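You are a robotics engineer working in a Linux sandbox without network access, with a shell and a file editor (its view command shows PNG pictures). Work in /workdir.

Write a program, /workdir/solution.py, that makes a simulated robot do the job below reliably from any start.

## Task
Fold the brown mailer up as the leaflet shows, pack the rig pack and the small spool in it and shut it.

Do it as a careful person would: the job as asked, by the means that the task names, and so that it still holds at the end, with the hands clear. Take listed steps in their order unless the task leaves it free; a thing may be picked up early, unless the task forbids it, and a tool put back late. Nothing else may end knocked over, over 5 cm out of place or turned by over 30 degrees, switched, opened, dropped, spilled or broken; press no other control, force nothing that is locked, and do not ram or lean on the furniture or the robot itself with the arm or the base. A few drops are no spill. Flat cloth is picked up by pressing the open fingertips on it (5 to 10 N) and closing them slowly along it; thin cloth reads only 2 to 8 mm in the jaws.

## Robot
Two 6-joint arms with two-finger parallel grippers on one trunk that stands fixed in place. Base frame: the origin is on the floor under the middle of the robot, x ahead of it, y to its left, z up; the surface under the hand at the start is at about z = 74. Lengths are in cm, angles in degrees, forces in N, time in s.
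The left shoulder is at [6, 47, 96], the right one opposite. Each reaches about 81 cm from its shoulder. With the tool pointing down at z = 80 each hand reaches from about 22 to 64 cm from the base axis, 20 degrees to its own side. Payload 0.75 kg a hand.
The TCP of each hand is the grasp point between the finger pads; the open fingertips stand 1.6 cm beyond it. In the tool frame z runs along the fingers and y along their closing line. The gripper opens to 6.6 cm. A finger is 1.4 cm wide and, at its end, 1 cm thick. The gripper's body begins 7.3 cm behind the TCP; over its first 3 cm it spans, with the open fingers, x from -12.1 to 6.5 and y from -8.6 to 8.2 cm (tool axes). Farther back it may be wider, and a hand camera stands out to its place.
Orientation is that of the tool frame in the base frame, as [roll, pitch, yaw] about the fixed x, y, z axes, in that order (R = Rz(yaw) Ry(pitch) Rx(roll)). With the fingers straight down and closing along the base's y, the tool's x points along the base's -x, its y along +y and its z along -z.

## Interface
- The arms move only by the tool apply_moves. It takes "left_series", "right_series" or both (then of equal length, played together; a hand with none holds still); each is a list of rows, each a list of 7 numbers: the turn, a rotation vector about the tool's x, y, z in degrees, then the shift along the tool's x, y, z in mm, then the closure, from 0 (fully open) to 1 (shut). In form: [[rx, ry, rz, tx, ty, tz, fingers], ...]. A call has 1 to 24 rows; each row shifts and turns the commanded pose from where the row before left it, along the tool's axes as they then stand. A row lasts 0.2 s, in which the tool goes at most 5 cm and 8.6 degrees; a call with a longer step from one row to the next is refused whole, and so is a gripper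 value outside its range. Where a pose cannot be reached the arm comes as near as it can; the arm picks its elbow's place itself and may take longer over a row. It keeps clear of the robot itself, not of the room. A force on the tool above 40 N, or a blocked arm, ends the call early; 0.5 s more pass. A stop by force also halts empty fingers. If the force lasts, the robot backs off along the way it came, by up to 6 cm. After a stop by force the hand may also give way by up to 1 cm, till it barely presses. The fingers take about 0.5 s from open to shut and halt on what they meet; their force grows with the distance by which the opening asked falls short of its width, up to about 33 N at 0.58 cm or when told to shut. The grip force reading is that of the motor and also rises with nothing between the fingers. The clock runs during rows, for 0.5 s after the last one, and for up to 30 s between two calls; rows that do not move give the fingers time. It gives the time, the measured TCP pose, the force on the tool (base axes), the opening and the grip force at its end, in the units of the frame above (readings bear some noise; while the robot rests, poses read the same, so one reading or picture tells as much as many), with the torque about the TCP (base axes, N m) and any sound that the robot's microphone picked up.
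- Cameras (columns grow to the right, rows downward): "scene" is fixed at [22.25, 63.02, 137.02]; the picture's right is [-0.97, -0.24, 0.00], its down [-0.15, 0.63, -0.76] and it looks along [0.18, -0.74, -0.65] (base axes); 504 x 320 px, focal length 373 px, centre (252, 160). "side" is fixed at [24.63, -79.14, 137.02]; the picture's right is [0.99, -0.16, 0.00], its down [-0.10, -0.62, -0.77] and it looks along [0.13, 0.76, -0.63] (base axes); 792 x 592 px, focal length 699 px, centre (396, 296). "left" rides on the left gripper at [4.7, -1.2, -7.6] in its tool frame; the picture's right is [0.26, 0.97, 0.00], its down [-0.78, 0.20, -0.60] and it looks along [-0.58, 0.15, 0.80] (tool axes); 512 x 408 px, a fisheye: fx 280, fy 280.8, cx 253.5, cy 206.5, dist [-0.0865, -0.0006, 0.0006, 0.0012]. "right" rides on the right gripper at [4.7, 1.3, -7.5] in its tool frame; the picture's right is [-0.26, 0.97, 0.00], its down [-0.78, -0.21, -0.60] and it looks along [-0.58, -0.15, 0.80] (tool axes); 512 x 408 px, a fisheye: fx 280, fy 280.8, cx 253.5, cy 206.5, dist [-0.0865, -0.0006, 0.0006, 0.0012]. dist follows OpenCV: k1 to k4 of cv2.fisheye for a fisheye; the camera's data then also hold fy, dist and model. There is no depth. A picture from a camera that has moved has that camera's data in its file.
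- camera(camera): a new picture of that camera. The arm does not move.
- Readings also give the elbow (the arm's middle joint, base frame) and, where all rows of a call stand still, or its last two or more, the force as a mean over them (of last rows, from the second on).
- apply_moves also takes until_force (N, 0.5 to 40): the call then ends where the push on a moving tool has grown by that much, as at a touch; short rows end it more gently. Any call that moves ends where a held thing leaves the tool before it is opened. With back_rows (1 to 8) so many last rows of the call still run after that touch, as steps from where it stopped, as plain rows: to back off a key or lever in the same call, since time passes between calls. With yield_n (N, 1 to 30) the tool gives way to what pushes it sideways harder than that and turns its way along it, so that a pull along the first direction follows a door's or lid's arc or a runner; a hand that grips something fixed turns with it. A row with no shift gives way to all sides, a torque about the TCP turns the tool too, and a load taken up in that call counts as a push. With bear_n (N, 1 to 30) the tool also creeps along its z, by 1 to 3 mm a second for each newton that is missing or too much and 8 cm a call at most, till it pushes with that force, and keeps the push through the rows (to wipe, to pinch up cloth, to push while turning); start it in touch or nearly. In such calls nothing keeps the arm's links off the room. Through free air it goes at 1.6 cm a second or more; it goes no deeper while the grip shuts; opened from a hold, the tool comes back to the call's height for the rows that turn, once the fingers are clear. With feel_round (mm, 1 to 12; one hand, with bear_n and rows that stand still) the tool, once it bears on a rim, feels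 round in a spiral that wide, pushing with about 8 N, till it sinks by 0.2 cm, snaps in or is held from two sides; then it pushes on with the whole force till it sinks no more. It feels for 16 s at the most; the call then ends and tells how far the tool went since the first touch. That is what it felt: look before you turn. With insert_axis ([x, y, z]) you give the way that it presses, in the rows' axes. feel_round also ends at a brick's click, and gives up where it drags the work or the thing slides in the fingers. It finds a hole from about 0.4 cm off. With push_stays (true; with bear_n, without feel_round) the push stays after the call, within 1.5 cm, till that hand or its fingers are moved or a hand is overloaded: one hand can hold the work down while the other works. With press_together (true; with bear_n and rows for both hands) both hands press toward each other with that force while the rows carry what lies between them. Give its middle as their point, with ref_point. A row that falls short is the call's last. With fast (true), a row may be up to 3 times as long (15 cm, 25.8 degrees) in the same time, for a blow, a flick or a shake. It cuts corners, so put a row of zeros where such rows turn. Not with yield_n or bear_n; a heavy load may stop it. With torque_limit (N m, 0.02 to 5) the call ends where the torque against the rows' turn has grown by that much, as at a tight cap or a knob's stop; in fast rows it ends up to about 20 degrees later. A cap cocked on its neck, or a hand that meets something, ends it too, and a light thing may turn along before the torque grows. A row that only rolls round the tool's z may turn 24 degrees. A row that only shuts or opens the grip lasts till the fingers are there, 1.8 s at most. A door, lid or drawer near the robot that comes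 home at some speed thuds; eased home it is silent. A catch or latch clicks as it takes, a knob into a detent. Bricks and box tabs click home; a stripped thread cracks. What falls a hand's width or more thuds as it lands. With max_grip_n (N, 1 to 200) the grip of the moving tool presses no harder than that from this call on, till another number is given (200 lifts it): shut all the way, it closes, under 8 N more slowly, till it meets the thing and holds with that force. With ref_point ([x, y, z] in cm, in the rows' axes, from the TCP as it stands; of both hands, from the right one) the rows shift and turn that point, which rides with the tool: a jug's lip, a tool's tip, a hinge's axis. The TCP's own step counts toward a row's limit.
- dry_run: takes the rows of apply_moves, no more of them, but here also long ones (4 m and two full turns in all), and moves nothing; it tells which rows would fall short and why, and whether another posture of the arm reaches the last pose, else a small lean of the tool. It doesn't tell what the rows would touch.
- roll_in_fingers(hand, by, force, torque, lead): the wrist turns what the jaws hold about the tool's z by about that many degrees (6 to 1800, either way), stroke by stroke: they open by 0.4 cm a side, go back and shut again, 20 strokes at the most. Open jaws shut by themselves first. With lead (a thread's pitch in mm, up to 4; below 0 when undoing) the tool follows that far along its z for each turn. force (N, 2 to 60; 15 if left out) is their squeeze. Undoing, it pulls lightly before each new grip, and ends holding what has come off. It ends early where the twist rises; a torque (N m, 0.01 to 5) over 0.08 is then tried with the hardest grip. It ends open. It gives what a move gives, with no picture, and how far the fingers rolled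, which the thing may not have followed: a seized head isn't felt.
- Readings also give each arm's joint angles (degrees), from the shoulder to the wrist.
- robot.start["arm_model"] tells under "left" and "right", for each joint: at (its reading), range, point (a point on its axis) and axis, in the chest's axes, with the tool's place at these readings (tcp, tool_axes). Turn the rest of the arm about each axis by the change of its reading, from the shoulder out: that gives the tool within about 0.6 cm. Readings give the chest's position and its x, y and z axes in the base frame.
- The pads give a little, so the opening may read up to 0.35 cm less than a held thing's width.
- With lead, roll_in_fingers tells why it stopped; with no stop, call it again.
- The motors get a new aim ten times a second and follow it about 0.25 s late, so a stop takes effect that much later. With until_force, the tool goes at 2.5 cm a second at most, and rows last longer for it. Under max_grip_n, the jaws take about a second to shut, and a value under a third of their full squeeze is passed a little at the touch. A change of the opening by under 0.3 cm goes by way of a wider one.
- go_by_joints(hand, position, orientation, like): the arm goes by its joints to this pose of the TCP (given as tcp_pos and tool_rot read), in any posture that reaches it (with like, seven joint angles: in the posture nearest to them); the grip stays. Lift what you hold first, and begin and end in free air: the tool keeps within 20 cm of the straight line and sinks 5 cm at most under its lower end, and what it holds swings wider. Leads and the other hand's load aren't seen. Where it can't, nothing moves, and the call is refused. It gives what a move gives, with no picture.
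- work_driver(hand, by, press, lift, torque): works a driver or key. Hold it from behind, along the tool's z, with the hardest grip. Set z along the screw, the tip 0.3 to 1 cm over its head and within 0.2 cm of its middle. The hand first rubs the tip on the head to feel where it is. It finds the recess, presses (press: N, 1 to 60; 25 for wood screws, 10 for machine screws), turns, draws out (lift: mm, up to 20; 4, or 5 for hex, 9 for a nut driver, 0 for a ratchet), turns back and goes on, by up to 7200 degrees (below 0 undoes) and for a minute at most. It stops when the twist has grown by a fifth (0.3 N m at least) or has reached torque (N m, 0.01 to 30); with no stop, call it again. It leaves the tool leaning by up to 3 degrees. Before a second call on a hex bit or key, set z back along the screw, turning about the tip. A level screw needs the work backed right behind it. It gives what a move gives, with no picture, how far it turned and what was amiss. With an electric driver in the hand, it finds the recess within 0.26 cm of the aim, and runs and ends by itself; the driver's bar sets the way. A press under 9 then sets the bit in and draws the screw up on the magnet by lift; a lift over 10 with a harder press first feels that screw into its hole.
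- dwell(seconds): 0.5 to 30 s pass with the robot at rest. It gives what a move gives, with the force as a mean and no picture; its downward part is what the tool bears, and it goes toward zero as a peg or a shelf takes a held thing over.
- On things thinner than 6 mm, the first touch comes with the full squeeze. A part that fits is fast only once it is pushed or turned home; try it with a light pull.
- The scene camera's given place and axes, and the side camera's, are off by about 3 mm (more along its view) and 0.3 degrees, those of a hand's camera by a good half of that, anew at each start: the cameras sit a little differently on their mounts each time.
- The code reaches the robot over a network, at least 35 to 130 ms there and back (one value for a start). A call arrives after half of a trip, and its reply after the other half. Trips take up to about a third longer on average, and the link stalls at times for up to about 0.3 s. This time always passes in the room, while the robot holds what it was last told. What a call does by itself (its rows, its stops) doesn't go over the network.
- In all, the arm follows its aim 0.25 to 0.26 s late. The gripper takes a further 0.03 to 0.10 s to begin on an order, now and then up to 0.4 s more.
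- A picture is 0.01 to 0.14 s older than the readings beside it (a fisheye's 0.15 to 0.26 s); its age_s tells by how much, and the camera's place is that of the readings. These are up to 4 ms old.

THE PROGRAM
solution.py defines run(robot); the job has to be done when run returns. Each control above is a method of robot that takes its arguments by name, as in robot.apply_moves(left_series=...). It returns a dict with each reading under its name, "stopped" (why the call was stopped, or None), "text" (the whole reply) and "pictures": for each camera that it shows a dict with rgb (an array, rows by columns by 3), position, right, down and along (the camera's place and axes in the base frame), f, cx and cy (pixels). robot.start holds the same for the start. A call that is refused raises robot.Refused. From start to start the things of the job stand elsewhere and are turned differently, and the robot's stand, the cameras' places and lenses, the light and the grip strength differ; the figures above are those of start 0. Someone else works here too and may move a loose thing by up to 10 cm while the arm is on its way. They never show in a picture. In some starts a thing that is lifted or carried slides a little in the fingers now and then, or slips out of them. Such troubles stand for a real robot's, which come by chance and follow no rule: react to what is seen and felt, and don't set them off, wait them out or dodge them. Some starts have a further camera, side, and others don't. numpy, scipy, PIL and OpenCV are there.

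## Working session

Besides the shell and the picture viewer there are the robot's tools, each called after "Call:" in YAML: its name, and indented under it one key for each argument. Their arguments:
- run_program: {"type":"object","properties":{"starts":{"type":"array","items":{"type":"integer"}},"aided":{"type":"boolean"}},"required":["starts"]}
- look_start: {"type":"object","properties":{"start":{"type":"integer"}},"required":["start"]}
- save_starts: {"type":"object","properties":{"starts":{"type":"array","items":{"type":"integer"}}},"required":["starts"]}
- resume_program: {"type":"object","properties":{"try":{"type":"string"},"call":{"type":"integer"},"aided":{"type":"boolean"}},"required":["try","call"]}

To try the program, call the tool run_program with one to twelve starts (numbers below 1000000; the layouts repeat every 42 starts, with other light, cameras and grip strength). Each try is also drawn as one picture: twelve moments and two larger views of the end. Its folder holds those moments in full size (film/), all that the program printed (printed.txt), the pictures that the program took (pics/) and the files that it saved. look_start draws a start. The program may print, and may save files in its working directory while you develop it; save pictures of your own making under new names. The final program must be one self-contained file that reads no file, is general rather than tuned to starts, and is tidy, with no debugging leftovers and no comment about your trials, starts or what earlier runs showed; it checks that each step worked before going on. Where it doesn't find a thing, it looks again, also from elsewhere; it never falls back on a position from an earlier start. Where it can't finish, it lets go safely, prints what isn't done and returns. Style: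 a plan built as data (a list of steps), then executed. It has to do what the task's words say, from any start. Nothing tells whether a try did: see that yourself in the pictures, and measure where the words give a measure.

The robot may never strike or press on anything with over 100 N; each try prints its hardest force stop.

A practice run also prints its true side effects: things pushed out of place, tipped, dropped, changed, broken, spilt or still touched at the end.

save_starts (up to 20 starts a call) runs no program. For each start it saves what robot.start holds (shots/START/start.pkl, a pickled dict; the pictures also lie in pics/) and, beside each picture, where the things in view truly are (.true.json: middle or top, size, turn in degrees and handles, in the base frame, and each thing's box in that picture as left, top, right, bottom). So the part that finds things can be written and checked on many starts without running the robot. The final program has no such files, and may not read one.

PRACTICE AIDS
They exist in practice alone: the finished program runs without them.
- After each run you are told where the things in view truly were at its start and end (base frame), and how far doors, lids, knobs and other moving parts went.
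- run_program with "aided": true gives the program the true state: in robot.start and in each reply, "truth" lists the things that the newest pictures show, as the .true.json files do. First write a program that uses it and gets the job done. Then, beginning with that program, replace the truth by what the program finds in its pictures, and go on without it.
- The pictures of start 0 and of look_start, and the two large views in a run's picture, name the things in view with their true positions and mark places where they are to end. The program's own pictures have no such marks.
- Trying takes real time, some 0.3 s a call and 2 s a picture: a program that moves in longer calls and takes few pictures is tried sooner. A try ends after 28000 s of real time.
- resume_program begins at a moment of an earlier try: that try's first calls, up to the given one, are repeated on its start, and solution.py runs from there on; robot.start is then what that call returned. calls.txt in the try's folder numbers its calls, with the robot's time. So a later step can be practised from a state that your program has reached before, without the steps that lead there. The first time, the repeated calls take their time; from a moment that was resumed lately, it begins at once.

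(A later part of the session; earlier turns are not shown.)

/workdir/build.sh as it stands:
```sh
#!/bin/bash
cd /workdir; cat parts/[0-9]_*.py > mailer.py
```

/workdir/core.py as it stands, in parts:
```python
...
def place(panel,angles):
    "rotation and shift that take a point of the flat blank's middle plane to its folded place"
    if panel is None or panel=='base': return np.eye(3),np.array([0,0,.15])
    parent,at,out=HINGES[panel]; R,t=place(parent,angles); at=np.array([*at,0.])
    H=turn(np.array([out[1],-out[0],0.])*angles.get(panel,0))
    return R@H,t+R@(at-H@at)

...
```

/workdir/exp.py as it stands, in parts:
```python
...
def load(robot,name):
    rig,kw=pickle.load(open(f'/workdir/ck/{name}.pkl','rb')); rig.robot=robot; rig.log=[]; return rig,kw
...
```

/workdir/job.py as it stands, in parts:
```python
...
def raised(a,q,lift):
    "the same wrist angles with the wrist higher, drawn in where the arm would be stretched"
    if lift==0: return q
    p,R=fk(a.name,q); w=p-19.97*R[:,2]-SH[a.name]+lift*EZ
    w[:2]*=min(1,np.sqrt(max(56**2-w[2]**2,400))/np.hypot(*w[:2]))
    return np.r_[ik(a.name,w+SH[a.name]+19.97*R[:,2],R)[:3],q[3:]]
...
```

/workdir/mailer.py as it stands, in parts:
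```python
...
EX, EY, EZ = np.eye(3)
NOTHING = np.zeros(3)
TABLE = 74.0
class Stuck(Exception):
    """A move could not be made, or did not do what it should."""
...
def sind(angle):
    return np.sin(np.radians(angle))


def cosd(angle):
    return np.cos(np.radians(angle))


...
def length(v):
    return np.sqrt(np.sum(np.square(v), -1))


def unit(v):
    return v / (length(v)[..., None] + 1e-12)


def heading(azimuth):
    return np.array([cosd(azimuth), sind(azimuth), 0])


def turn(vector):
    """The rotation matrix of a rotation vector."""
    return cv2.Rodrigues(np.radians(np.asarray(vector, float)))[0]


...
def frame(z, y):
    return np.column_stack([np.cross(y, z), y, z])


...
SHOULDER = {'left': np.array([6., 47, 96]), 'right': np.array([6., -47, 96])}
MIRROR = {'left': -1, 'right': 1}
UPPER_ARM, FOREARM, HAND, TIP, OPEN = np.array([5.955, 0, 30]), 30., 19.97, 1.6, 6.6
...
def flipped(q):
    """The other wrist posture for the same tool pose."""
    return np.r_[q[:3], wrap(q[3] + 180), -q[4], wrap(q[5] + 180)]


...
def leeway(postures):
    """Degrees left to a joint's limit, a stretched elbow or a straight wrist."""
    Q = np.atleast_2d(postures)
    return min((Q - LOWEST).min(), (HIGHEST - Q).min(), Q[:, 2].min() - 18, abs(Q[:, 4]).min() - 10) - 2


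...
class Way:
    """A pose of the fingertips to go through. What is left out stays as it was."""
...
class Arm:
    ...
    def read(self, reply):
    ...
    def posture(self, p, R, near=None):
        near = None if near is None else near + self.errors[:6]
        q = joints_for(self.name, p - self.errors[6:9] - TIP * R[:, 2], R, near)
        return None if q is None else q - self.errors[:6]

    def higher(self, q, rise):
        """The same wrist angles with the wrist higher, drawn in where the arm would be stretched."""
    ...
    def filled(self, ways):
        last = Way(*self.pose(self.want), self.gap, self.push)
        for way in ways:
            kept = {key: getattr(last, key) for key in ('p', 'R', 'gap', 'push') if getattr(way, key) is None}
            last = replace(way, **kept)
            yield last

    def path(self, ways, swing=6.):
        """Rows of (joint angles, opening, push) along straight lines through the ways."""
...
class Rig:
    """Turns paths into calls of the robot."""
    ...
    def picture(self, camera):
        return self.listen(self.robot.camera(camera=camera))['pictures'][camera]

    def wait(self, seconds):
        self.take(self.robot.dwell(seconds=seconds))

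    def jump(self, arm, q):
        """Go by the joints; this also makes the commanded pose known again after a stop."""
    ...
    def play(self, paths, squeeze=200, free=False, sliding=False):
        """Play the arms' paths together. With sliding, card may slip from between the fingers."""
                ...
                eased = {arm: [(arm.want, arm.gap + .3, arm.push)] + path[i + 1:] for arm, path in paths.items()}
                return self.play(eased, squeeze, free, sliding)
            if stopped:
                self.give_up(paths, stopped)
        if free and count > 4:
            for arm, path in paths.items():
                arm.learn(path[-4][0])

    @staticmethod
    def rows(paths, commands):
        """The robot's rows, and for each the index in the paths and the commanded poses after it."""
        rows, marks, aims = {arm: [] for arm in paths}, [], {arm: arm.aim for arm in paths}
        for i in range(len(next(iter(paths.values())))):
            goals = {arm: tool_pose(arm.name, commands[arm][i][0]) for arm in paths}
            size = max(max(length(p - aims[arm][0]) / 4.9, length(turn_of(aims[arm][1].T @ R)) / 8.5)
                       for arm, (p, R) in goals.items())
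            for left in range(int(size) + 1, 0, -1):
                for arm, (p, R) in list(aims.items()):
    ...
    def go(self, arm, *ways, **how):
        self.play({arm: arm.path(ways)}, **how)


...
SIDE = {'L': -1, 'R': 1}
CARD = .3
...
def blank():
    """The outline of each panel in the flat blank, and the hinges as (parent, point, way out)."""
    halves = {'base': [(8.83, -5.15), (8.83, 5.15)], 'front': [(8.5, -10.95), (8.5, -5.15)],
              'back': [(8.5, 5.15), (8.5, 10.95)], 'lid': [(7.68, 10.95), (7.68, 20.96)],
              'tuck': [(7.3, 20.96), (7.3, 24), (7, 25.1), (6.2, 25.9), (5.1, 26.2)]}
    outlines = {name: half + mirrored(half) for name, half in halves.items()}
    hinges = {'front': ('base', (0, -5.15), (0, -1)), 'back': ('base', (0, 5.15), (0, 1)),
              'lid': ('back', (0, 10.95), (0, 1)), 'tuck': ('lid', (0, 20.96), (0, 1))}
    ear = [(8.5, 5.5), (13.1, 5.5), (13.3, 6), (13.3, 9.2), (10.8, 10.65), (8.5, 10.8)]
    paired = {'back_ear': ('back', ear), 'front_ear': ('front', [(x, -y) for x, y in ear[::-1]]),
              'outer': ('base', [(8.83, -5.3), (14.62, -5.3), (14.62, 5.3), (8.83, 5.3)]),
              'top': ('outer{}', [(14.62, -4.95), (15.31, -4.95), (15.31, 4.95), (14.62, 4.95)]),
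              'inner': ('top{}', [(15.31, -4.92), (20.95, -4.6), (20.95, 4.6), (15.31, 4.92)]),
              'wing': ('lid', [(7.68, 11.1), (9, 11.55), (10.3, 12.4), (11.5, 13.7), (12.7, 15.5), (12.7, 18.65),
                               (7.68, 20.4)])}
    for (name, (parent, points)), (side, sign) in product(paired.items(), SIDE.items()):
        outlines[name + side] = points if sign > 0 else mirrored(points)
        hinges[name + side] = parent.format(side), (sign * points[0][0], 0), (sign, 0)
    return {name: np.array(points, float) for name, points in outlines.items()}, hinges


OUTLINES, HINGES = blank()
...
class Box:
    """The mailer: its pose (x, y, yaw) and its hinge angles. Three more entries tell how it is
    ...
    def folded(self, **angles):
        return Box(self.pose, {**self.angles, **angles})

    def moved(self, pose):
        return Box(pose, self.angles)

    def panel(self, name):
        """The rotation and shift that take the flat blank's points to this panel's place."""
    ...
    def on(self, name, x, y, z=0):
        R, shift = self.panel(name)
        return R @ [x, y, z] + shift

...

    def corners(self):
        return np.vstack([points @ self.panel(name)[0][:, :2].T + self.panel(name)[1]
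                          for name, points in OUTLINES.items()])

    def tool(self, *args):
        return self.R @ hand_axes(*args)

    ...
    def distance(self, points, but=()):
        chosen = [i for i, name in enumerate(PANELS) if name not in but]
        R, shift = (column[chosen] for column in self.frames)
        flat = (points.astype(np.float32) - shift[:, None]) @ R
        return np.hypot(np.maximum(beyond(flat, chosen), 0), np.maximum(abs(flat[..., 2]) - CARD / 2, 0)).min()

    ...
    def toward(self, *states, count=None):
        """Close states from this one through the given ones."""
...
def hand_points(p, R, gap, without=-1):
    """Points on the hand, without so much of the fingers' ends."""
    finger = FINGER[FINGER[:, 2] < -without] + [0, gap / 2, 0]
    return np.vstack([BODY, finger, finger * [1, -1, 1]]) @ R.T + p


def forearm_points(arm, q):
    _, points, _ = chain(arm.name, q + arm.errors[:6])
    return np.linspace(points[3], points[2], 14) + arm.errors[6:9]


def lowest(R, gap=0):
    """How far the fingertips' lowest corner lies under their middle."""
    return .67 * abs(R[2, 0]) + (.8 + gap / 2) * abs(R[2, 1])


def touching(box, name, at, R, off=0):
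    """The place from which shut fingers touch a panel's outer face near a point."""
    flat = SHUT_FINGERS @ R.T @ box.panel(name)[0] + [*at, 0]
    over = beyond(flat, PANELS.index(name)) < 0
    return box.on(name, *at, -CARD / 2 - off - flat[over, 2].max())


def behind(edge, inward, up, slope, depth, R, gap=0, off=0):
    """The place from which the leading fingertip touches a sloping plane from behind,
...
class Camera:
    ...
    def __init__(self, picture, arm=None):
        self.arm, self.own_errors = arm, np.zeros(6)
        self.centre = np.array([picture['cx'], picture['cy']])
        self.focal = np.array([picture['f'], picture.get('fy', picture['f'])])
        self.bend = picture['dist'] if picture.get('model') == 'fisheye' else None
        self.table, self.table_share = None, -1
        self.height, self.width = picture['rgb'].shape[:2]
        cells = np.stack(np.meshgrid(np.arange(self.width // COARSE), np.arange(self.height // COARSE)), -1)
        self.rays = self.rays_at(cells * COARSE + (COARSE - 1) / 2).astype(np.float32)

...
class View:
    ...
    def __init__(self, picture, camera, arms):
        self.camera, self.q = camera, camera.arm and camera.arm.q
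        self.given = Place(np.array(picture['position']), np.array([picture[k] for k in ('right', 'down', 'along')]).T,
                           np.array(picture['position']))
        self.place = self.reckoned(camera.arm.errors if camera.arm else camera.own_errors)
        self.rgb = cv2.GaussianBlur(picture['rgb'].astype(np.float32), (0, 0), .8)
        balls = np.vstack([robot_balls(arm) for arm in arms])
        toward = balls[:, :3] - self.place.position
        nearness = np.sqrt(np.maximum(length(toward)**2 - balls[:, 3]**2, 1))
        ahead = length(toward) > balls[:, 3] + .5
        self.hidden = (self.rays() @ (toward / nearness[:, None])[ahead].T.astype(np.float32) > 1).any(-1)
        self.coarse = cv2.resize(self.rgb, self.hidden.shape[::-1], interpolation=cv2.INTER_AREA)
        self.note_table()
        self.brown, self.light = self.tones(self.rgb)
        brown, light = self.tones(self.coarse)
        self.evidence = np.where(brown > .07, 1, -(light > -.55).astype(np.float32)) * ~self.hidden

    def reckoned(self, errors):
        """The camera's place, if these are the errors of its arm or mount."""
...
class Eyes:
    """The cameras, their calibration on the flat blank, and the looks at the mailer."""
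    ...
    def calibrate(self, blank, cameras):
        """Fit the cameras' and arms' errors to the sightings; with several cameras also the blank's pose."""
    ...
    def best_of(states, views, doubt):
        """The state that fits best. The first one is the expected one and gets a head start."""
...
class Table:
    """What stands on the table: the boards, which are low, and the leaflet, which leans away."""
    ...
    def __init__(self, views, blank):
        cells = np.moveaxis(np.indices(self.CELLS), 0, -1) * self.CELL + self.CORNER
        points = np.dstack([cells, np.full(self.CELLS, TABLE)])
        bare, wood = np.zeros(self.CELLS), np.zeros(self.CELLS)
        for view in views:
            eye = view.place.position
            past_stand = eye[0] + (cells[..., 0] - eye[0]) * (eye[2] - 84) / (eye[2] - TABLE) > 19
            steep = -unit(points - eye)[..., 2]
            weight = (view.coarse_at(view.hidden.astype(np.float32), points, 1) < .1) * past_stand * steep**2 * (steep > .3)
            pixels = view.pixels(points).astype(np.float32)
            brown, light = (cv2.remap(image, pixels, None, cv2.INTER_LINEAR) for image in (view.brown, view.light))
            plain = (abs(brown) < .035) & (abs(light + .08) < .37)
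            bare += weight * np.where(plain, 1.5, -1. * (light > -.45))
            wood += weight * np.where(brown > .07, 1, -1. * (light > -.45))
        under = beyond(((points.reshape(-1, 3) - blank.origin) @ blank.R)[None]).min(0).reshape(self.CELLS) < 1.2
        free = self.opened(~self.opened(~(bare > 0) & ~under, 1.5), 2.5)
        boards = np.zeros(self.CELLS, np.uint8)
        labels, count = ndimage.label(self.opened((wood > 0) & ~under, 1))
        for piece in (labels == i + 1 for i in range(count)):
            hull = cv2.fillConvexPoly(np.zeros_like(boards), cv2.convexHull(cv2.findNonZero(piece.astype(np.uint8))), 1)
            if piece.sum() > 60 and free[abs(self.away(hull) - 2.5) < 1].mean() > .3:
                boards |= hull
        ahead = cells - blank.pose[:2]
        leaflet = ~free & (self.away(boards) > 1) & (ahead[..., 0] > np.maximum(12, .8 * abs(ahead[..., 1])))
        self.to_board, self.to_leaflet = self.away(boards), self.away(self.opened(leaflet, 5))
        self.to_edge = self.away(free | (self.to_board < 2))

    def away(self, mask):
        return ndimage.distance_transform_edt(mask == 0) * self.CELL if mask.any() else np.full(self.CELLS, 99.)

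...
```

```bash
cd /workdir; cat > parts/4_moves.py <<'EOF'
# ---------------------------------------------------------------- getting there

@dataclass
class Grip:
    """A hold on the mailer, with the hand's pose for any state of it."""
    name: str
    pose: callable
    gap: float = 2.8
    back: float = 7


class Hands:
    """Keeps track of the mailer, picks the variant of a move that leaves most room, and gets there."""

    def __init__(self, robot):
        self.rig = Rig(robot)
        self.eyes = Eyes(self.rig)
        self.left, self.right = self.rig.arms['left'], self.rig.arms['right']
        self.go, self.wait = self.rig.go, self.rig.wait
        self.box, self.table, self.grips = Box((38, 15, -90)), None, {}

    def other(self, arm):
        return self.right if arm is self.left else self.left

    def obstacle(self, arm):
        return cKDTree(hand_points(*arm.pose(arm.want), arm.gap)[::2]), cKDTree(forearm_points(arm, arm.want))

    def room(self, arm, q, gap, box, obstacle, touch=-1, but=()):
        """The least distance from the arm to anything, and to what."""
        p, R = arm.pose(q)
        hand, forearm = hand_points(p, R, gap, touch), forearm_points(arm, q)
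        low = hand if touch > 2 else hand_points(p, R, gap)
        apart = min(tree.query(points, distance_upper_bound=14)[0].min() - 1.5 - 3.5 * (i + j)
                    for i, tree in enumerate(obstacle) for j, points in enumerate((hand[::2], forearm)))
        things = self.table.room(hand_points(p, R, gap) if touch < 7 else hand) if self.table else 9
        return min((box.distance(hand, but), 'the mailer'), (low[:, 2].min() - TABLE, 'the table'),
                   (apart, 'the other arm'), (things, 'the things around'))

    @staticmethod
    def postures(arm, ways, flip):
        out = [None]
        for way in ways:
            q = arm.posture(way.p, way.R, out[-1])
            if q is None:
                return None
            out.append(flipped(q + arm.errors[:6]) - arm.errors[:6] if flip and len(out) == 1 else q)
        return np.array(out[1:])

    def choose(self, arm, plan, keys, but=(), enough=1.5):
        """The room that the best variant leaves, what limits it, its key, and its first way and posture."""
        obstacle, variants, best = self.obstacle(self.other(arm)), [], (-99, 'the joints', None, None, None)
        for key in keys:
            ways = list(arm.filled(sum(plan(*key), [])))
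            for Q in (self.postures(arm, ways, flip) for flip in (False, True)):
                if Q is not None and leeway(Q) > 0:
                    variants.append((min(leeway(Q) / 5, enough), abs(Q[0] - arm.want)[3:].sum() / 2000, key, ways, Q))
        for bound, detour, key, ways, Q in sorted(variants, key=lambda variant: variant[1] - variant[0]):
            least = bound, 'the joints'
            for way, q in zip(ways, Q):
                if least[0] - detour <= best[0]:
                    break
                least = min(least, self.room(arm, q, way.gap, way.box or self.box, obstacle, way.touch, but))
            if least[0] - detour > best[0]:
                best = least[0] - detour, least[1], key, ways[0], Q[0]
        return best

    def approach(self, arm, plan, keys, but=(), enough=1.5):
        room, limit, key, way, q = self.choose(arm, plan, keys, but, enough)
        if room < -.4:
            raise Stuck(f'the {arm.name} arm has no room for {limit}')
        self.travel(arm, q, way.gap)
        return key

    def begin(self, arm, plan, keys, but=(), enough=1.5):
        """Go to the start of a move and look again. Gives its key and its parts, planned from that look."""
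        keys = list(keys)
        self.let_go(arm)
        for _ in range(3):
            before, key = self.box, self.approach(arm, plan, keys, but, enough)
            self.look()
            if self.box.apart(before) < 2:
                return key, plan(*key)
        raise Stuck('the mailer does not stay in its place')

    def travel(self, arm, q, gap=None):
        """Go to a posture, over the mailer as high as need be."""
        gap = arm.gap if gap is None else gap
        obstacle, routes = self.obstacle(self.other(arm)), []
        room = lambda posture, opening: self.room(arm, posture, opening, self.box, obstacle)[0]
        ends = (arm.want, room(arm.want, arm.gap)), (q, room(q, gap))
        wanted = lambda posture: min(2, *(there - .3 + abs(posture - end).max() / 10 for end, there in ends))
        for rise in (0, 4, 9, 15, 22, 30):
            stops = [arm.want, arm.higher(arm.want, rise), arm.higher(q, rise), q]
            legs = [np.linspace(a, b, int(max(abs(b - a) * [2, 2, 2, 1, 1, 1]) / 7) + 2)[1:]
                    for a, b in zip(stops, stops[1:])]
            routes.append((min(room(posture, opening) - wanted(posture)
                               for leg, opening in zip(legs, (arm.gap, max(gap, arm.gap), gap)) for posture in leg), legs))
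            if routes[-1][0] >= 0:
                break
        slack, legs = max(routes, key=lambda route: route[0])
        if slack < -1.5:
            raise Stuck(f'the {arm.name} arm finds no free way')
        if (np.vstack(legs)[:, 4] * np.sign(arm.want[4])).min() < 15:
            for leg in legs:
                self.hop(arm, leg[-1])
            legs = [], [q], [q]
        rows = [(posture, opening, NOTHING) for leg, opening in zip(legs, (arm.gap, gap, gap)) for posture in leg]
        self.rig.play({arm: rows})

    def hop(self, arm, q, splits=2):
        if abs(q - arm.want).max() < .1:
            return
        try:
            self.rig.jump(arm, q)
        except self.rig.robot.Refused:
            if not splits:
                raise Stuck(f'the {arm.name} arm cannot change its posture') from None
            self.hop(arm, (arm.want + q) / 2, splits - 1)
            self.hop(arm, q, splits - 1)

    def park(self, arm):
        self.let_go(arm)
        q = arm.posture(np.array([41, -MIRROR[arm.name] * 40, 102.]), frame(-EZ, EY))
        if abs(q - arm.want).max() > 1:
            self.travel(arm, q)

    def holds(self, name):
        return any(grip.name == name and .05 < arm.width < 1.6 for arm, grip in self.grips.items())

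    def lead(self, arm, *states, push=None):
        """Take the held mailer through these states."""
        self.go(arm, *[Way(*self.grips[arm].pose(state), push=NOTHING) for state in self.box.toward(*states)],
                *[Way(push=-push * EZ, rows=2)] if push else [])
        self.box = states[-1]

    def let_go(self, arm):
        """Set down and release what the hand holds, and draw it back."""
        if arm not in self.grips:
            return
        grip = self.grips[arm]
        if self.holds(grip.name) and abs(self.box['tip']) > 2:
            self.lead(arm, self.box.folded(lift=0, tip=0, rock=0))
        del self.grips[arm]
        self.box = self.box.folded(lift=0, tip=0, rock=0)
        p, R = arm.pose(arm.want)
        self.go(arm, Way(push=NOTHING, rows=2), Way(gap=grip.gap, rows=3), Way(p - grip.back * R[:, 2]), sliding=True)

    def back_off(self, arm):
        """After a move that failed: open a hand that isn't holding the mailer, and draw it back."""
        if arm in self.grips:
            self.rig.jump(arm, arm.want)
            return self.let_go(arm)
        self.rig.jump(arm, arm.higher(arm.q, .4))
        p, R = arm.pose(arm.want)
        if self.box.distance(hand_points(p, R, arm.width)) < 2:
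            gap = min(arm.width + 1.2, OPEN) if arm.width > .15 else 0
            self.go(arm, Way(gap=gap, rows=3), sliding=True)
            self.rig.jump(arm, arm.higher(arm.want, 7))

    def cameras_near(self):
        arms = [arm for arm in (self.left, self.right) if length(arm.pose(arm.q)[0] - self.box.at(0, 4, 4)) < 36]
        return self.eyes.fixed + [arm.name for arm in arms]

    def look(self, *others, **ranges):
        """Fit the mailer to new pictures. It may also be in one of the other states,
        and a hinge may stand anywhere within its range."""
        box = self.box
        doubt = {'x': 1, 'y': 1, 'yaw': 3, **{name: 3 for name in HINGES if box[name]}, **dict.fromkeys(ranges, 8)}
        states = [box, *others] + [box.folded(**{name: angle}) for name, (low, high) in ranges.items()
                                   for angle in np.arange(low, high + 1, 14) if abs(angle - box[name]) > 7]
        self.box = self.observe(states, doubt)

    def observe(self, states, doubt):
        views = [self.eyes.view(name) for name in self.cameras_near()]
        found = self.eyes.best_of(states, views, doubt)
        if not found.good:
            raise Stuck('the mailer is not where it should be')
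        return found.box

    def station(self, ideal, *states):
        """The pose nearest to the ideal one at which the mailer, in these states, is clear of everything."""
        rims = np.vstack([state.moved(NOTHING).rim() for state in states])
        shifts = np.array(list(product(np.arange(-8, 8.1), np.arange(-8, 12.1), np.arange(-20, 21, 4))))
        costs, best = length(shifts * [1, .8, .2]), (np.inf, None)
        for cost, pose in sorted(zip(costs, shifts + ideal), key=lambda pair: pair[0]):
            if cost > best[0]:
                break
            room = self.table.room_to_lie(rims @ turn(EZ * pose[2]).T + [*pose[:2], 0])
            best = min(best, (cost + 6 * max(1.5 - room, 0), pose), key=lambda pair: pair[0])
        return best[1]

EOF
cat > parts/5_job.py <<'EOF'
# ---------------------------------------------------------------- the moves, as ways

SPINS = range(0, 360, 30)


def straddle_ways(box, name, along, spin, lean, top, tilt, width=None):
    """Raise a flat panel a little: one finger presses beside its hinge, the other
    squeezes its edge, and the hand tips over about the first one."""
    hinge, azimuth, size = ((along, -5.15), 90, 5.8) if name == 'front' else ((-8.5, along), 0, 4.8)
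    reach = size * cosd(box[name]) + CARD / 2 * sind(box[name])
    inset = np.clip(6.15 - reach, .45, .5 + max(box[name], 0) / 25)
    span, tight = min(OPEN, reach + inset + .9), reach + inset - .3
    inward, foot = box.R @ heading(azimuth), box.at(*hinge, 0)

    def at(angle, apart, force, gap, up=0, rows=1):
        across = inward * cosd(angle) - EZ * sind(angle)
        if angle >= 0:
            p = foot + (inset + .85) * inward + CARD * EZ - (apart / 2 + .85) * across
        else:
            p = foot + inset * inward + max(CARD, (apart + .85) * sind(-angle)) * EZ - apart / 2 * across
        return Way(p + (up + .67 * abs(sind(lean))) * EZ, box.tool(azimuth, angle, azimuth + spin, lean), gap,
                   -force * EZ, rows)
    width, gap = width or tight, tight - 1.1
    last = width - .012 * top
    return ([at(tilt - .5, span, 0, span, 1.5 + size * sind(box[name])), at(tilt - .5, span, 0, span, .6),
             at(tilt, span, 19, span, rows=3)], [at(tilt, tight, 19, gap, rows=2)],
            [at(angle, width - .012 * angle, 20, gap) for angle in np.arange(1, top + 1, 5.)],
            [at(top, last, 0, gap, .3, 2), at(top - 5, last, 0, OPEN, 1), at(0, OPEN, 0, OPEN, 1.5), at(0, OPEN, 0, OPEN, 6)])


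def pinch_ways(box, first, name, at, depth, azimuth, sign, slack):
    """Fork a panel, some way in from its edge, and shut on it so that it turns to the first state."""
    p, R = first.pinch(name, at, azimuth, sign)
    edge, up, shut = at + depth * heading(azimuth)[:2], first.panel(name)[0][:, 2], []
    for state in [box] + box.toward(first):
        gap = depth * abs(np.tan(np.radians(first[name] - state[name])))
        shut.append(Way(p + state.on(name, *edge) - first.on(name, *edge) + up * gap / 2, R, gap + CARD, box=state))
    p, gap = shut[0].p, min(shut[0].gap + 2 * slack, OPEN)
    return ([Way(p - (depth + 2) * R[:, 2], R, gap), Way(p, touch=1)],
            [replace(shut[0], rows=2)] + shut[1:] + [Way(gap=0, rows=2)])


def push_ways(box, name, point, top, rest, axes):
    """The shut fingertips push a panel over to the angle top and let it come back."""
    def at(angle, off=0):
        state, R = box.folded(**{name: angle}), axes(angle)
        p = touching(state, name, point, R, off)
        return Way(np.r_[p[:2], max(p[2], TABLE + lowest(R) + .3)], R, 0, box=state)
    first, last = at(box[name], 1.2), at(rest, 1)
    return ([replace(first, p=first.p - 6 * first.R[:, 2]), first] + [at(a) for a in np.linspace(box[name], top, 14)],
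            [at(a) for a in np.linspace(top, rest + 8, 6)] + [last, replace(last, p=last.p - 6 * last.R[:, 2])])


def front_ways(box, along, spin, top, rest):
    """The shut fingertips push the front wall over from behind its upper edge, hard near the end."""
    def at(angle, off=0):
        state, tilt = box.folded(front=angle), np.interp(angle, (40, 80), (4, 10))
        R = box.tool(270, tilt, spin)
        p = behind(state.on('front', along, -10.95, -CARD / 2), box.R[:, 1], EZ, max(angle, 77 - tilt), 1.4, R, 0, off)
        push = unit(state.panel('front')[0][:, 2] - EZ) * np.interp(angle, (132, 150), (0, 20))
        return Way(np.r_[p[:2], max(p[2], TABLE + lowest(R) + .1)], R, 0, push, box=state)
    sweep = lambda a, b, step: [at(angle) for angle in np.linspace(a, b, int(abs(b - a) / step) + 2)]
    first, last = at(box['front'], 1.3), at(rest, 1)
    return ([replace(first, p=first.p + 5 * EZ), first] + sweep(box['front'], top, 8),
            sweep(top, rest + 4, 10) + [last, replace(last, p=last.p + 6 * EZ)])


def recline_ways(box, azimuth, spin, top):
    """The shut fingertips bend the lid back by the end of the tuck flap."""
    def at(angle, off=0):
        state, R = box.folded(lid=angle), box.tool(azimuth, 20, spin)
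        edge = state.on('tuck', -2, 26.2, CARD / 2)
        return Way(behind(edge, box.R[:, 1], EZ, 180 - box['back'] - angle, 2.6, R, 0, off), R, 0, box=state)
    first, last = at(box['lid'], 2), at(.45 * top, 1.5)
    return ([replace(first, p=first.p + 4 * EZ), first] + [at(a) for a in np.linspace(box['lid'], top, 9)],
            [at(a) for a in np.linspace(top, top / 2, 4)] + [last, replace(last, p=last.p + 4 * EZ)])


def astride(box, side, along, spin, lean, thickness=1., height=1.):
    """The hand's pose with a finger on either side of a side wall."""
    return box.at(SIDE[side] * (8.98 - thickness / 2), along, height), box.tool(0, 0, spin, lean)


def side_angles(side, outer, top, inner):
    return {'outer' + side: outer, 'top' + side: top, 'inner' + side: inner}


def side_ways(side, along, spin, lean, raised, level, under):
    """One finger scoops the side flap up and rolls it over; the other stays outside the wall.
    The mailer goes from raised to level meanwhile; the finger comes in below the angle under."""
    sign = SIDE[side]
    outer, top, inner = (raised[name] for name in side_angles(side, 0, 0, 0))
    keys = np.array([[under, top, inner, 42, 0], [25, top + 3, inner + 3, 36, 0], [50, top + 8, inner + 8, 20, 0],
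                     [85, top + 18, inner + 18, 12, 2.5], [90, 45, 45, 12, 5.6], [90, 55, 55, 9, 5.2], [90, 68, 67, 3, 4]])
    states, ways = [raised] * 5 + raised.toward(level, count=8) + [level] * 12, []
    for t, box in zip(np.arange(25) / 4, states):
        *angles, tilt, gap = (np.interp(t, range(7), column) for column in keys.T)
        state, tilt = box.folded(**side_angles(side, *angles)), tilt + box['tip']
        R = box.tool(90 - 90 * sign, tilt, spin, lean * np.clip(t - 1.4, 0, 1))
        edge = state.on('inner' + side, sign * 20.95, along, -CARD / 2)
        p = behind(edge, -sign * box.R[:, 0], box.R[:, 2], max(sum(angles), 80 - tilt), 1.7, R, gap + 1e-6)
        ways.append(Way(np.r_[p[:2], max(p[2], TABLE + .9)], R, gap, step=9, box=state))
    outside = replace(ways[0], p=ways[0].p + 3.5 * sign * raised.R[:, 0], step=3)
    return ([replace(outside, p=outside.p + 5 * EZ), outside, ways[0]], ways[1:17],
            ways[17:] + [Way(*astride(level, side, along, spin, lean, 3.8), 3.8, rows=3, box=ways[-1].box)])


def shut_ways(box, along, spin):
    """One finger brings the lid down while the other curls the tuck flap in behind the front wall."""
    keys = np.array([[box['lid'], box['tuck'], 0, 3.34], [15, 80, 0, 3.34], [30, 95, 0, 3.34], [44, 112, 10, 3.34],
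                     [55, 120, 19, 3.34], [68, 116, 20, 2.6], [78, 102, 9, 1.4]])
    ahead, ways = -box.R[:, 1], []
    for t in np.arange(25) / 4:
        lid, tuck, tilt, depth = (np.interp(t, range(7), column) for column in keys.T)
        give = np.r_[ahead[:2], 0] * .022 * max(tuck - 70, 0)
        state, R = box.moved(box.pose - give).folded(lid=lid, tuck=tuck), box.tool(270, tilt, spin)
        across, normal = R[:, 1] * np.sign(R[:, 1] @ ahead), state.panel('lid')[0][:, 2]
        touch = state.on('tuck', along, 20.96 + depth, -CARD / 2)
        span = touch - state.on('lid', along, 21.1, -CARD / 2)
        gap = min(OPEN, max(span @ across, span @ normal / (across @ normal)) + np.interp(lid, (0, 35), (1.2, 0)))
        ways.append(Way(touch - gap / 2 * across, R, gap, box=state))
    return [[replace(ways[0], p=ways[0].p + 5 * EZ)] + ways + [Way(ways[-1].p + 6 * EZ, box=ways[-1].box)]]


# ---------------------------------------------------------------- the steps

FOLDING, BOXING, CLOSING = (36, 19, -82), (35, 17, -106), (31, 11, -90)     # where the mailer is best worked on
SIGHTS = [((9, -4, 16), 0, 15, 180), ((8, -4, 9), 0, 40, 180), ((5, -6, 14), 50, 30, 150),
          ((12, -2, 11), -40, 30, 210), ((10, -5, 12), 20, 25, 230), ((12, -3, 15), 0, 35, 130)]


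class Job(Hands):
    def __init__(self, robot):
        super().__init__(robot)
        self.attempt, self.seated, self.packed = 0, set(), set()

    def overview(self, x=35, y=8):
        self.park(self.right)
        self.travel(self.left, self.left.posture(np.array([x, y, 100.]), frame(-EZ, EY)), OPEN)
        return [self.eyes.view(name) for name in self.eyes.fixed + ['left']]

    def survey(self):
        """Find the blank, learn the arms' and cameras' errors from it, and map the table."""
        eyes = self.eyes
        eyes.forget()
        views = (self.overview(30, 8 + 10 * (self.attempt - 1)) if self.attempt else
                 [eyes.view(name, picture) for name, picture in self.rig.robot.start['pictures'].items()])
        found = eyes.find_blank(views)
        if not found.good:
            raise Stuck('the blank is not to be seen')
        self.box = found.box
        for view in views:
            eyes.sight(view, self.box)
        for arm in (self.right, self.left):
            self.park(self.other(arm))
            for sight in SIGHTS:
                self.travel(arm, self.sighting(arm, *sight), OPEN)
                views.append(eyes.view(arm.name))
                if eyes.sight(views[-1], self.box):
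                    eyes.calibrate(self.box, [eyes.cameras[arm.name]])
            if sum(view.camera.arm is arm for view, _, _ in eyes.shots) < 5:
                raise Stuck(f'the {arm.name} camera does not agree with the others')
        self.box = blank = eyes.calibrate(self.box, list(eyes.cameras.values()))
        views += self.overview()
        eyes.settle(views)
        if eyes.find_blank(views[-1 - len(eyes.fixed):]).box.apart(blank) > 1.5:
            raise Stuck('the blank was moved')
        self.table = Table(views, blank)

    def sighting(self, arm, place, azimuth, tilt, spin):
        """A posture that looks at the blank from the arm's own side, as near as the arm gets."""
        sign, facing = MIRROR[arm.name], Box([*self.box.pose[:2], -90])
        p = facing.at(sign * place[0], *place[1:])
        R = facing.tool(90 - sign * (90 + azimuth), tilt, spin)
        for back in range(0, 40, 2):
            q = arm.posture(p + back * unit((SHOULDER[arm.name] - p) * [.3, 1, 0]) + [max(30 - p[0], 0), 0, 0], R)
            if q is not None and leeway(q) > 8:
                return q
        raise Stuck('the blank is out of reach')

    def is_at(self, ideal, within):
        return self.box.apart(self.box.moved(self.station(ideal, self.box))) < within

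    def drag(self):
        """Two pressing fingertips take the flat blank along, about two thirds as far as they go."""
        there = self.station(FOLDING, self.box)

        def part():
            off = there - self.box.pose
            return self.box.moved(self.box.pose + off * min(1, 10 / length(off[:2]), 20 / max(abs(off[2]), 1)))

        def plan(x, spin):
            box, goal = self.box, part()
            p, R = box.at(x, 0, CARD), box.tool(0, 0, spin)
            end = p + (goal.at(x, 0, CARD) - p) / .68
            return [[Way(p + 7 * EZ, R, OPEN), Way(p + .8 * EZ), Way(p, push=-10 * EZ, rows=2),
                     Way(end, turn(EZ * (goal.pose[2] - box.pose[2]) / .6) @ R, step=1.5),
                     Way(end + .5 * EZ, push=NOTHING), Way(end + 9 * EZ)]]
        _, (ways,) = self.begin(self.left, plan, product((-1, -5, 3), (0, 180)))
        self.go(self.left, *ways)
        self.box = part()
        self.look()

    def ratchet(self, name, along):
        """One stroke that bends a flat panel further up; it springs back by more than half."""
        arm, angle, harder = self.left, self.box[name], self.attempt % 3 == 2
        top = 41 if name != 'front' else 31 if angle < 7 else 36
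        plan = lambda *key: straddle_ways(self.box, name, along, *key, top, -4 if harder else -2.5)
        key, (down, squeeze, _, _) = self.begin(arm, plan, product((0, 180), (0, 15) if name != 'front' else (0,)), [name])
        self.go(arm, *down)
        self.go(arm, *squeeze, squeeze=14 if harder else 11)
        _, _, lift, leave = straddle_ways(self.box, name, along, *key, top, 0, arm.width)
        self.box = self.box.folded(**{name: angle + 10})
        self.go(arm, *lift, *leave, squeeze=14 if harder else 11, sliding=True)
        self.look(**{name: (0, 56)})

    def pinch(self, arm, name, at, keys, route, first=0, slack=.9, but=(), push=None):
        """Pinch a panel and lead the mailer along a route. A key tells the azimuth from which the hand
        comes and how far from there the edge is; first is the panel's turn as the fingers shut."""
        def plan(azimuth, depth, sign):
            start = self.box.folded(**{name: self.box[name] + first})
            states = [start] + start.toward(*route(start))
            return (*pinch_ways(self.box, start, name, np.array(at), depth, azimuth, sign, slack),
                    [Way(*state.pinch(name, at, azimuth, sign), box=state) for state in states[::3] + states[-1:]])
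        (azimuth, _, sign), (fork, shut, lead) = self.begin(
            arm, plan, [(*key, sign) for key in keys for sign in (1, -1)], [name, *but])
        self.go(arm, *fork, free=True)
        self.grips[arm] = Grip(name, lambda state: state.pinch(name, at, azimuth, sign), back=7 if push else 5)
        self.go(arm, *shut)
        if not self.holds(name):
            raise Stuck(f'the {arm.name} hand missed the {name}')
        self.box = lead[0].box
        if push:
            self.lead(arm, *route(self.box), push=push)
            self.look()

    def carry(self):
        """Slide the blank to its place by the raised ear."""
        there = self.station(FOLDING, self.box)

        def route(box):
            up = box.folded(back_earL=88)
            return [up, up.moved(there), up.moved(there).folded(back_earL=52)]
        self.pinch(self.left, 'back_earL', (-11.1, 7.7), [(180, 2.2), (200, 2.3), (160, 2.3)], route, 15)
        self.lead(self.left, *route(self.box))
        self.let_go(self.left)
        self.box = self.box.folded(back_earL=46)
        self.look(back_earL=(18, 60))

    def push(self, arm, name, plan, keys, seconds, rest, **also):
        """Push a panel over, give its crease time to set, and let it spring back."""
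        _, (over, back) = self.begin(arm, plan, keys, [name])
        before = self.box
        self.go(arm, *over)
        self.wait(seconds)
        self.box = before.folded(**{name: rest}, **also)
        self.go(arm, *back)
        self.look(before, **{name: sorted((before[name], rest * 1.15))})

    def crease_front(self):
        """The right hand presses the right flap on the table while the left folds the front wall far over."""
        def plan(tilt, spin):
            R = self.box.tool(0, tilt, spin)
            p = self.box.at(17.5, 0, CARD + lowest(R, OPEN))
            return [[Way(p + 6 * EZ, R, OPEN), Way(p + .8 * EZ), Way(p, push=-18 * EZ, rows=3)]]
        _, (ways,) = self.begin(self.right, plan, product((15, 28, 40), (90, 270)))
        self.go(self.right, *ways)
        self.grips[self.right] = Grip('flap', None, OPEN)
        self.push(self.left, 'front', lambda spin: front_ways(self.box, 3, spin, 157, 88), product(SPINS), 6, 88,
                  front_earL=-14, front_earR=-14)
        self.park(self.right)

    def raise_back(self):
        """Roll the back wall far over by its ear, then slide the mailer to its next place."""
        self.park(self.right)
        rolled = dict(back=80, back_earL=0)
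        there = self.station(BOXING, self.box.folded(**rolled))

        def route(box):
            up = box.moved([39, np.clip(box.pose[1], 17, 22), -67]).folded(back=95, back_earL=0)
            return [up, up.folded(back=136, back_earL=-17), up, up.folded(**rolled), up.folded(**rolled).moved(there)]
        keys = [(180 - slope, 2.2) for slope in (22, 28, 36)]
        self.pinch(self.left, 'back_earL', (-10.9, 8.6), keys, route, max(58 - self.box['back_earL'], 0), .7)
        states = route(self.box)
        self.lead(self.left, *states[:2])
        self.wait(5)
        self.lead(self.left, *states[2:])
        self.let_go(self.left)
        self.box = self.box.folded(back=73, back_earL=5)
        self.look(back=(0, 84))

    def hold_back(self):
        """The right hand pinches the back wall from its right end, sets it upright and presses it down."""
        keys = [(slope, 6 / cosd(slope)) for slope in (26, 30, 36, 44)]
        self.pinch(self.right, 'back', (7.2, 8.6), keys, lambda box: [box.folded(back=90)], slack=1.5,
                   but=['back_earR', 'lid', 'wingR'], push=16)

    def recline(self):
        _, (over, back) = self.begin(self.left, lambda *key: recline_ways(self.box, *key, -70),
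                                     product((270, 235), SPINS), ['tuck'])
        self.go(self.left, *over)
        self.wait(2)
        self.box = self.box.folded(lid=-44, wingR=22)
        self.go(self.left, *back)
        self.look(lid=(-56, 0), wingR=(0, 30))

    def fold_ear(self, name):
        sign, back = SIDE[name[-1]], name.startswith('back')

        def plan(lean, spin):
            def axes(angle):
                part = np.clip((angle - 15) / 55, 0, 1) if back else 1
                return self.box.tool(90 - sign * (90 + lean[0] * part), 48 + (lean[1] - 48) * part, spin)
            return push_ways(self.box, name, (sign * 11.9, 6.6 if back else -6.6), 152, 80, axes)
        leans = (0, 15), (0, 35), (35, 25), (35, 40), (70, 25)
        self.push(self.left if sign < 0 else self.right, name, plan, product(leans, SPINS), 3, 86)

    def right_front(self):
        """Set the front wall upright."""
        self.push(self.left, 'front', lambda spin: front_ways(self.box, -3.5, spin, 97, 82), product(SPINS), 1, 88)

    def close_side(self, side):
        """Roll a side flap over the ears and squeeze it shut, while the other hand holds the mailer."""
        arm = self.left if side == 'L' else self.right
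        holder, names = self.other(arm), list(side_angles(side, 0, 0, 0))
        if side == 'L':
            level, under, leans = lambda: self.box, 9, (8, 0, 14)
        else:
            there = self.box.pose + [-1, -2, 0]
            level, under, leans = lambda: self.box.moved(there).folded(tip=0), -10, (14, 8, 20, 0, -10, -20)
        key, (scoop, lift, roll) = self.begin(arm, lambda *key: side_ways(side, *key, self.box, level(), under),
                                              product((-.4, -1.1), (180, 0), leans), names)
        box = level()
        if side == 'L':
            self.lead(holder, box.folded(tip=-5, lift=1.05))
            self.go(arm, *scoop)
            self.lead(holder, box, push=16)
            self.go(arm, *lift)
        else:
            self.go(arm, *scoop)
            held = [Way(*self.grips[holder].pose(way.box), step=9) for way in lift]
            self.rig.play({arm: arm.path(lift, 20), holder: holder.path(held, 20)})
            self.box = lift[-1].box
            self.let_go(holder)
            self.go(holder, Way(holder.pose(holder.want)[0] + 1.5 * EZ - 7 * box.R[:, 0]))
        self.go(arm, *roll)
        p, R = astride(box, side, *key)
        inward = box.tool(90 + 90 * SIDE[side], 8, *key[1:])
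        self.box = box.folded(**side_angles(side, 90, 79, 100), front=87, back=90, **{'front_ear' + side: 90, 'back_ear' + side: 90})
        self.go(arm, Way(p, R, 0, rows=2), Way(rows=2))
        self.go(arm, Way(p, inward, push=-5 * EZ, rows=3), Way(p, R, rows=2), Way(p, inward, rows=3),
                Way(p, R, push=NOTHING, rows=2), sliding=True)
        self.go(arm, Way(gap=3, rows=3), Way(p + 7.5 * EZ))
        self.look(self.box.folded(**side_angles(side, 51, 56, 35)), box)

    def seat(self, side):
        """Press a side wall's top strip till its tab clicks into the base."""
        arm, clicks = self.left if side == 'L' else self.right, self.rig.clicks

        def plan(*key):
            p, R = astride(self.box, side, *key, 1.05, 6.15)
            return [[Way(p + 2.5 * EZ, R, 0), Way(p + .5 * EZ), Way(p, push=-(28 + 3 * self.attempt) * EZ, rows=4), Way(rows=3),
                     Way(p + .3 * EZ, push=NOTHING, rows=2), Way(p + 5 * EZ)]]
        _, (ways,) = self.begin(arm, plan, product((-.4,), (180, 0), (8, 14, 0, 20)))
        self.go(arm, *ways)
        self.box = self.box.folded(**side_angles(side, 90, 91, 89))
        self.look(**{'top' + side: (63, 91)})
        if self.rig.clicks > clicks or self.box['top' + side] > 84:
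            self.seated.add(side)

    def take_wall(self, arm, side):
        """Pinch a finished side wall from above."""
        def plan(*key):
            p, R = astride(self.box, side, *key)
            return [[Way(p + 7.5 * EZ, R, 3.4), Way(p)]]
        self.park(self.other(arm))
        key, (ways,) = self.begin(arm, plan, [(-1, 180, 14)], [*side_angles(side, 0, 0, 0), 'front_ear' + side, 'back_ear' + side])
        self.go(arm, *ways)
        self.grips[arm] = Grip('wall', lambda state: astride(state, side, *key), 3, 6.5)
        self.go(arm, Way(gap=0, rows=4))

    def tip_up(self):
        """Raise the mailer's right end by its left wall and bring it within the right arm's reach."""
        self.take_wall(self.left, 'L')
        tipped = self.box.folded(tip=10)
        self.lead(self.left, tipped, tipped.moved(self.station(np.add(CLOSING, (1, 2, 0)), tipped)))
        self.look()

    def hold_lid(self):
        keys = [(slope, 7.1 / cosd(slope)) for slope in (10, 22, 34)]
        self.box = self.box.folded(wingR=0)
        self.pinch(self.right, 'lid', (5.6, 15.5), keys, lambda box: [box.folded(lid=-8)], slack=2,
                   but=['wingR', 'tuck'], push=6)

    def fold_wing(self, side, top):
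        sign = SIDE[side]

        def plan(azimuth, tilt, spin):
            R = self.box.tool(90 - sign * (90 + azimuth), tilt, spin)
            return push_ways(self.box, 'wing' + side, (sign * 11.3, 16.4), top, 85, lambda angle: R)
        self.push(self.left if sign < 0 else self.right, 'wing' + side, plan,
                  product((0, -20, 20), (50, 65, 80), (0, 90, 180, 270)), 3, 92)

    def fold_tuck(self):
        def plan(lean, spin):
            R = self.box.tool(*lean, spin)
            return push_ways(self.box, 'tuck', (-4, 24.4), 118, 62, lambda angle: R)
        self.push(self.left, 'tuck', plan, product([(180, 35), (180, 55), (150, 35)], range(0, 360, 45)), 2, 56)

    def hold_tuck(self):
        keys = [(azimuth, 3.2 / sind(azimuth)) for azimuth in (90, 115, 135)]
        self.pinch(self.left, 'tuck', (-2, 23), keys, lambda box: [box], slack=1.3, push=12)
        self.let_go(self.right)

    def tuck_in(self):
        """The right hand props the back wall while the left brings the lid down."""
        def plan(azimuth, spin):
            R, behind_it = self.box.tool(azimuth, 58, spin), self.box.R[:, 1]
            p = touching(self.box, 'back', (4.5, 9.3), R, -.1)
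            return [[Way(p + 3 * behind_it - 4 * R[:, 2], R, 0), Way(p + 1.5 * behind_it), Way(p)]]
        self.let_go(self.left)
        _, (ways,) = self.begin(self.right, plan, product((15, 30, 45), range(0, 360, 45)), ['back'])
        self.go(self.right, *ways)
        self.grips[self.right] = Grip('prop', None, 0, 8)
        _, (ways,) = self.begin(self.left, lambda *key: shut_ways(self.box, *key), product((3,), (90, 270)), ['tuck', 'lid'])
        before = self.box
        self.box = before.folded(lid=73, tuck=95)
        self.go(self.left, *ways, sliding=True)
        self.look(before, before.folded(lid=49, tuck=65), lid=(30, 90))

    def press_lid(self):
        def plan(spin):
            p, R = self.box.at(0, -3.3, 6.1), self.box.tool(0, 0, spin)
            return [[Way(p + 6 * EZ, R, 0), Way(p + 2.4 * EZ), Way(p, step=.5), Way(push=-26 * EZ, rows=5), Way(rows=3),
                     Way(p + .4 * EZ, push=NOTHING, rows=2), Way(p + 8 * EZ)]]
        _, (ways,) = self.begin(self.left, plan, product((0, 90, 180, 270)), ['lid', 'tuck'])
        self.go(self.left, *ways)
        self.box = self.box.folded(lid=90, tuck=90)
        self.park(self.right)
        self.look(lid=(48, 90))

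EOF
cat > parts/7_plan.py <<'EOF'
# ---------------------------------------------------------------- the plan

@dataclass
class Step:
    """What to do, how to tell that it is done, and how often to try."""
    act: callable
    done: callable
    args: tuple = ()
    tries: int = 2


@dataclass
class Stage:
    """Steps that are begun again from the first when one of them fails. The last one is the stage's aim."""
    name: str
    steps: list
    rounds: int = 3


def past(name, angle):
    return lambda job: (job.box[name] - angle) * np.sign(angle) >= 0


def either(*tests):
    return lambda job: any(test(job) for test in tests)


def holding(name):
    return lambda job: job.holds(name)


def near(station, within):
    return lambda job: job.is_at(station, within)


def side_steps(side):
    return [Step(Job.close_side, past('outer' + side, 82), (side,), 1),
            Step(Job.seat, lambda job: side in job.seated, (side,))]


PLAN = [
    Stage('finding the blank', [Step(Job.survey, lambda job: job.table is not None, tries=4)], 1),
    Stage('raising an ear as a handle', [
        Step(Job.drag, near(FOLDING, 6), tries=6),
        Step(Job.ratchet, past('back_earL', 36), ('back_earL', 7.6), 6)]),
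    Stage('folding the front wall up', [
        Step(Job.carry, near(FOLDING, 3)),
        Step(Job.ratchet, past('front', 20), ('front', 3), 5),
        Step(Job.crease_front, past('front', 78))], 4),
    Stage('folding the back wall up', [
        Step(Job.carry, near(FOLDING, 3)),
        Step(Job.raise_back, past('back', 55))]),
    Stage('closing the left side', [
        Step(Job.hold_back, holding('back')),
        Step(Job.recline, past('lid', -25)),
        Step(Job.fold_ear, past('back_earL', 72), ('back_earL',)),
        Step(Job.fold_ear, past('front_earL', 72), ('front_earL',)),
        Step(Job.right_front, past('front', 84)),
        *side_steps('L')]),
    Stage('closing the right side', [
        Step(Job.tip_up, holding('wall')),
        Step(Job.fold_ear, past('back_earR', 72), ('back_earR',)),
        Step(Job.fold_ear, past('front_earR', 72), ('front_earR',)),
        *side_steps('R')]),
    Stage('folding the left wing and the tuck flap', [
        Step(Job.hold_lid, holding('lid')),
        Step(Job.fold_wing, past('wingL', 84), ('L', 156)),
        Step(Job.fold_tuck, past('tuck', 45))]),
    Stage('folding the right wing', [
        Step(Job.hold_tuck, holding('tuck')),
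        Step(Job.fold_wing, past('wingR', 85), ('R', 176))]),
    Stage('shutting the lid', [
        Step(Job.tuck_in, past('lid', 62), tries=1),
        Step(Job.press_lid, past('lid', 85))]),
]


def recover(job, why):
    print(f'Trying again: {why}.')
    for arm in (job.left, job.right):
        try:
            job.back_off(arm)
        except (Stuck, job.rig.robot.Refused):
            job.grips.pop(arm, None)
    try:
        job.look()
    except Stuck:
        pass


def take(job, step):
    """Try a step till it is done."""
    for job.attempt in range(step.tries):
        if step.done(job):
            break
        try:
            step.act(job, *step.args)
        except (Stuck, job.rig.robot.Refused) as why:
            recover(job, why)
            return False
    return step.done(job)


def complete(job, stage):
    for _ in range(stage.rounds):
        if stage.steps[-1].done(job) or all(take(job, step) for step in stage.steps):
            return True
    return False


def run(robot):
    job = Job(robot)
    for index, stage in enumerate(PLAN):
        if not complete(job, stage):
            print('Not done: ' + ', '.join(later.name for later in PLAN[index:]) + '.')
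            break
    for arm in (job.left, job.right):
        job.park(arm)
EOF
python3 - <<'EOF'
import re
p='/workdir/parts/2_model.py'; s=open(p).read()
s=s.replace('''    def corners(self):
        return np.vstack([points @ self.panel(name)[0][:, :2].T + self.panel(name)[1]
                          for name, points in OUTLINES.items()])
''','''    def rim(self):
        """Points along all panels' edges; the base's come first."""
        return np.vstack([np.linspace(points, np.roll(points, 1, 0), 4, endpoint=False).reshape(-1, 2)
                          @ self.panel(name)[0][:, :2].T + self.panel(name)[1] for name, points in OUTLINES.items()])
''')
open(p,'w').write(s)
p='/workdir/parts/3_eyes.py'; s=open(p).read()
s=s.replace('''    @staticmethod
    def find_blank(views):''','''    def forget(self):
        self.shots.clear()
        for camera in self.cameras.values():
            camera.errors[:] = 0

    @staticmethod
    def settle(views):
        for view in views:
            view.place = view.reckoned(view.camera.errors)

    @staticmethod
    def find_blank(views):''')
s=s.replace("self.arm, self.own_errors = arm, np.zeros(6)","self.arm, self.errors = arm, arm.errors if arm else np.zeros(6)")
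s=s.replace("camera.arm.errors if camera.arm else camera.own_errors","camera.errors")
s=s.rstrip('\n')+'''

    def room_to_lie(self, rim):
        """The same for the mailer, whose base also has to stay on the table."""
        return min(self.room(rim), self.at(self.to_edge, rim[:16]).min())


'''
s=s.replace("self.to_edge = self.away(free | (self.to_board < 2))","self.to_edge = self.away(~free & (self.to_board > 2))")
open(p,'w').write(s)
EOF
./build.sh; python3 -c "import mailer"; wc -l mailer.py
```

```text
1689 mailer.py
```

```bash
cd /workdir; df -h . | tail -1; du -sh runs; ls runs/072*/pics | head -12; ls runs/072*/pics | wc -l; head -5 runs/072*/calls.txt | cut -c1-150; grep -c apply runs/072*/calls.txt; python3 -c "
import json,glob
f=sorted(glob.glob('runs/072*/pics/*.json'))[-1]; print(f); print(list(json.load(open(f)).keys()))
"; free -g | head -2
```

```text
/dev/vda        252G  2.3G   79G   3% /
710M	runs
445_left.json
445_left.png
448_scene.json
448_scene.png
449_side.json
449_side.png
450_left.json
450_left.png
462_scene.json
462_scene.png
463_side.json
463_side.png
26
1 0.1 s camera
2 0.2 s camera
3 0.4 s camera
4 1.9 s go_by_joints
5 3.7 s go_by_joints
192
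runs/072_start13/pics/473_left.json
['position', 'right', 'down', 'along', 'f', 'cx', 'cy', 'fy', 'dist', 'model', 'age_s']
               total        used        free      shared  buff/cache   available
Mem:               3           0           3           0           0           3
```

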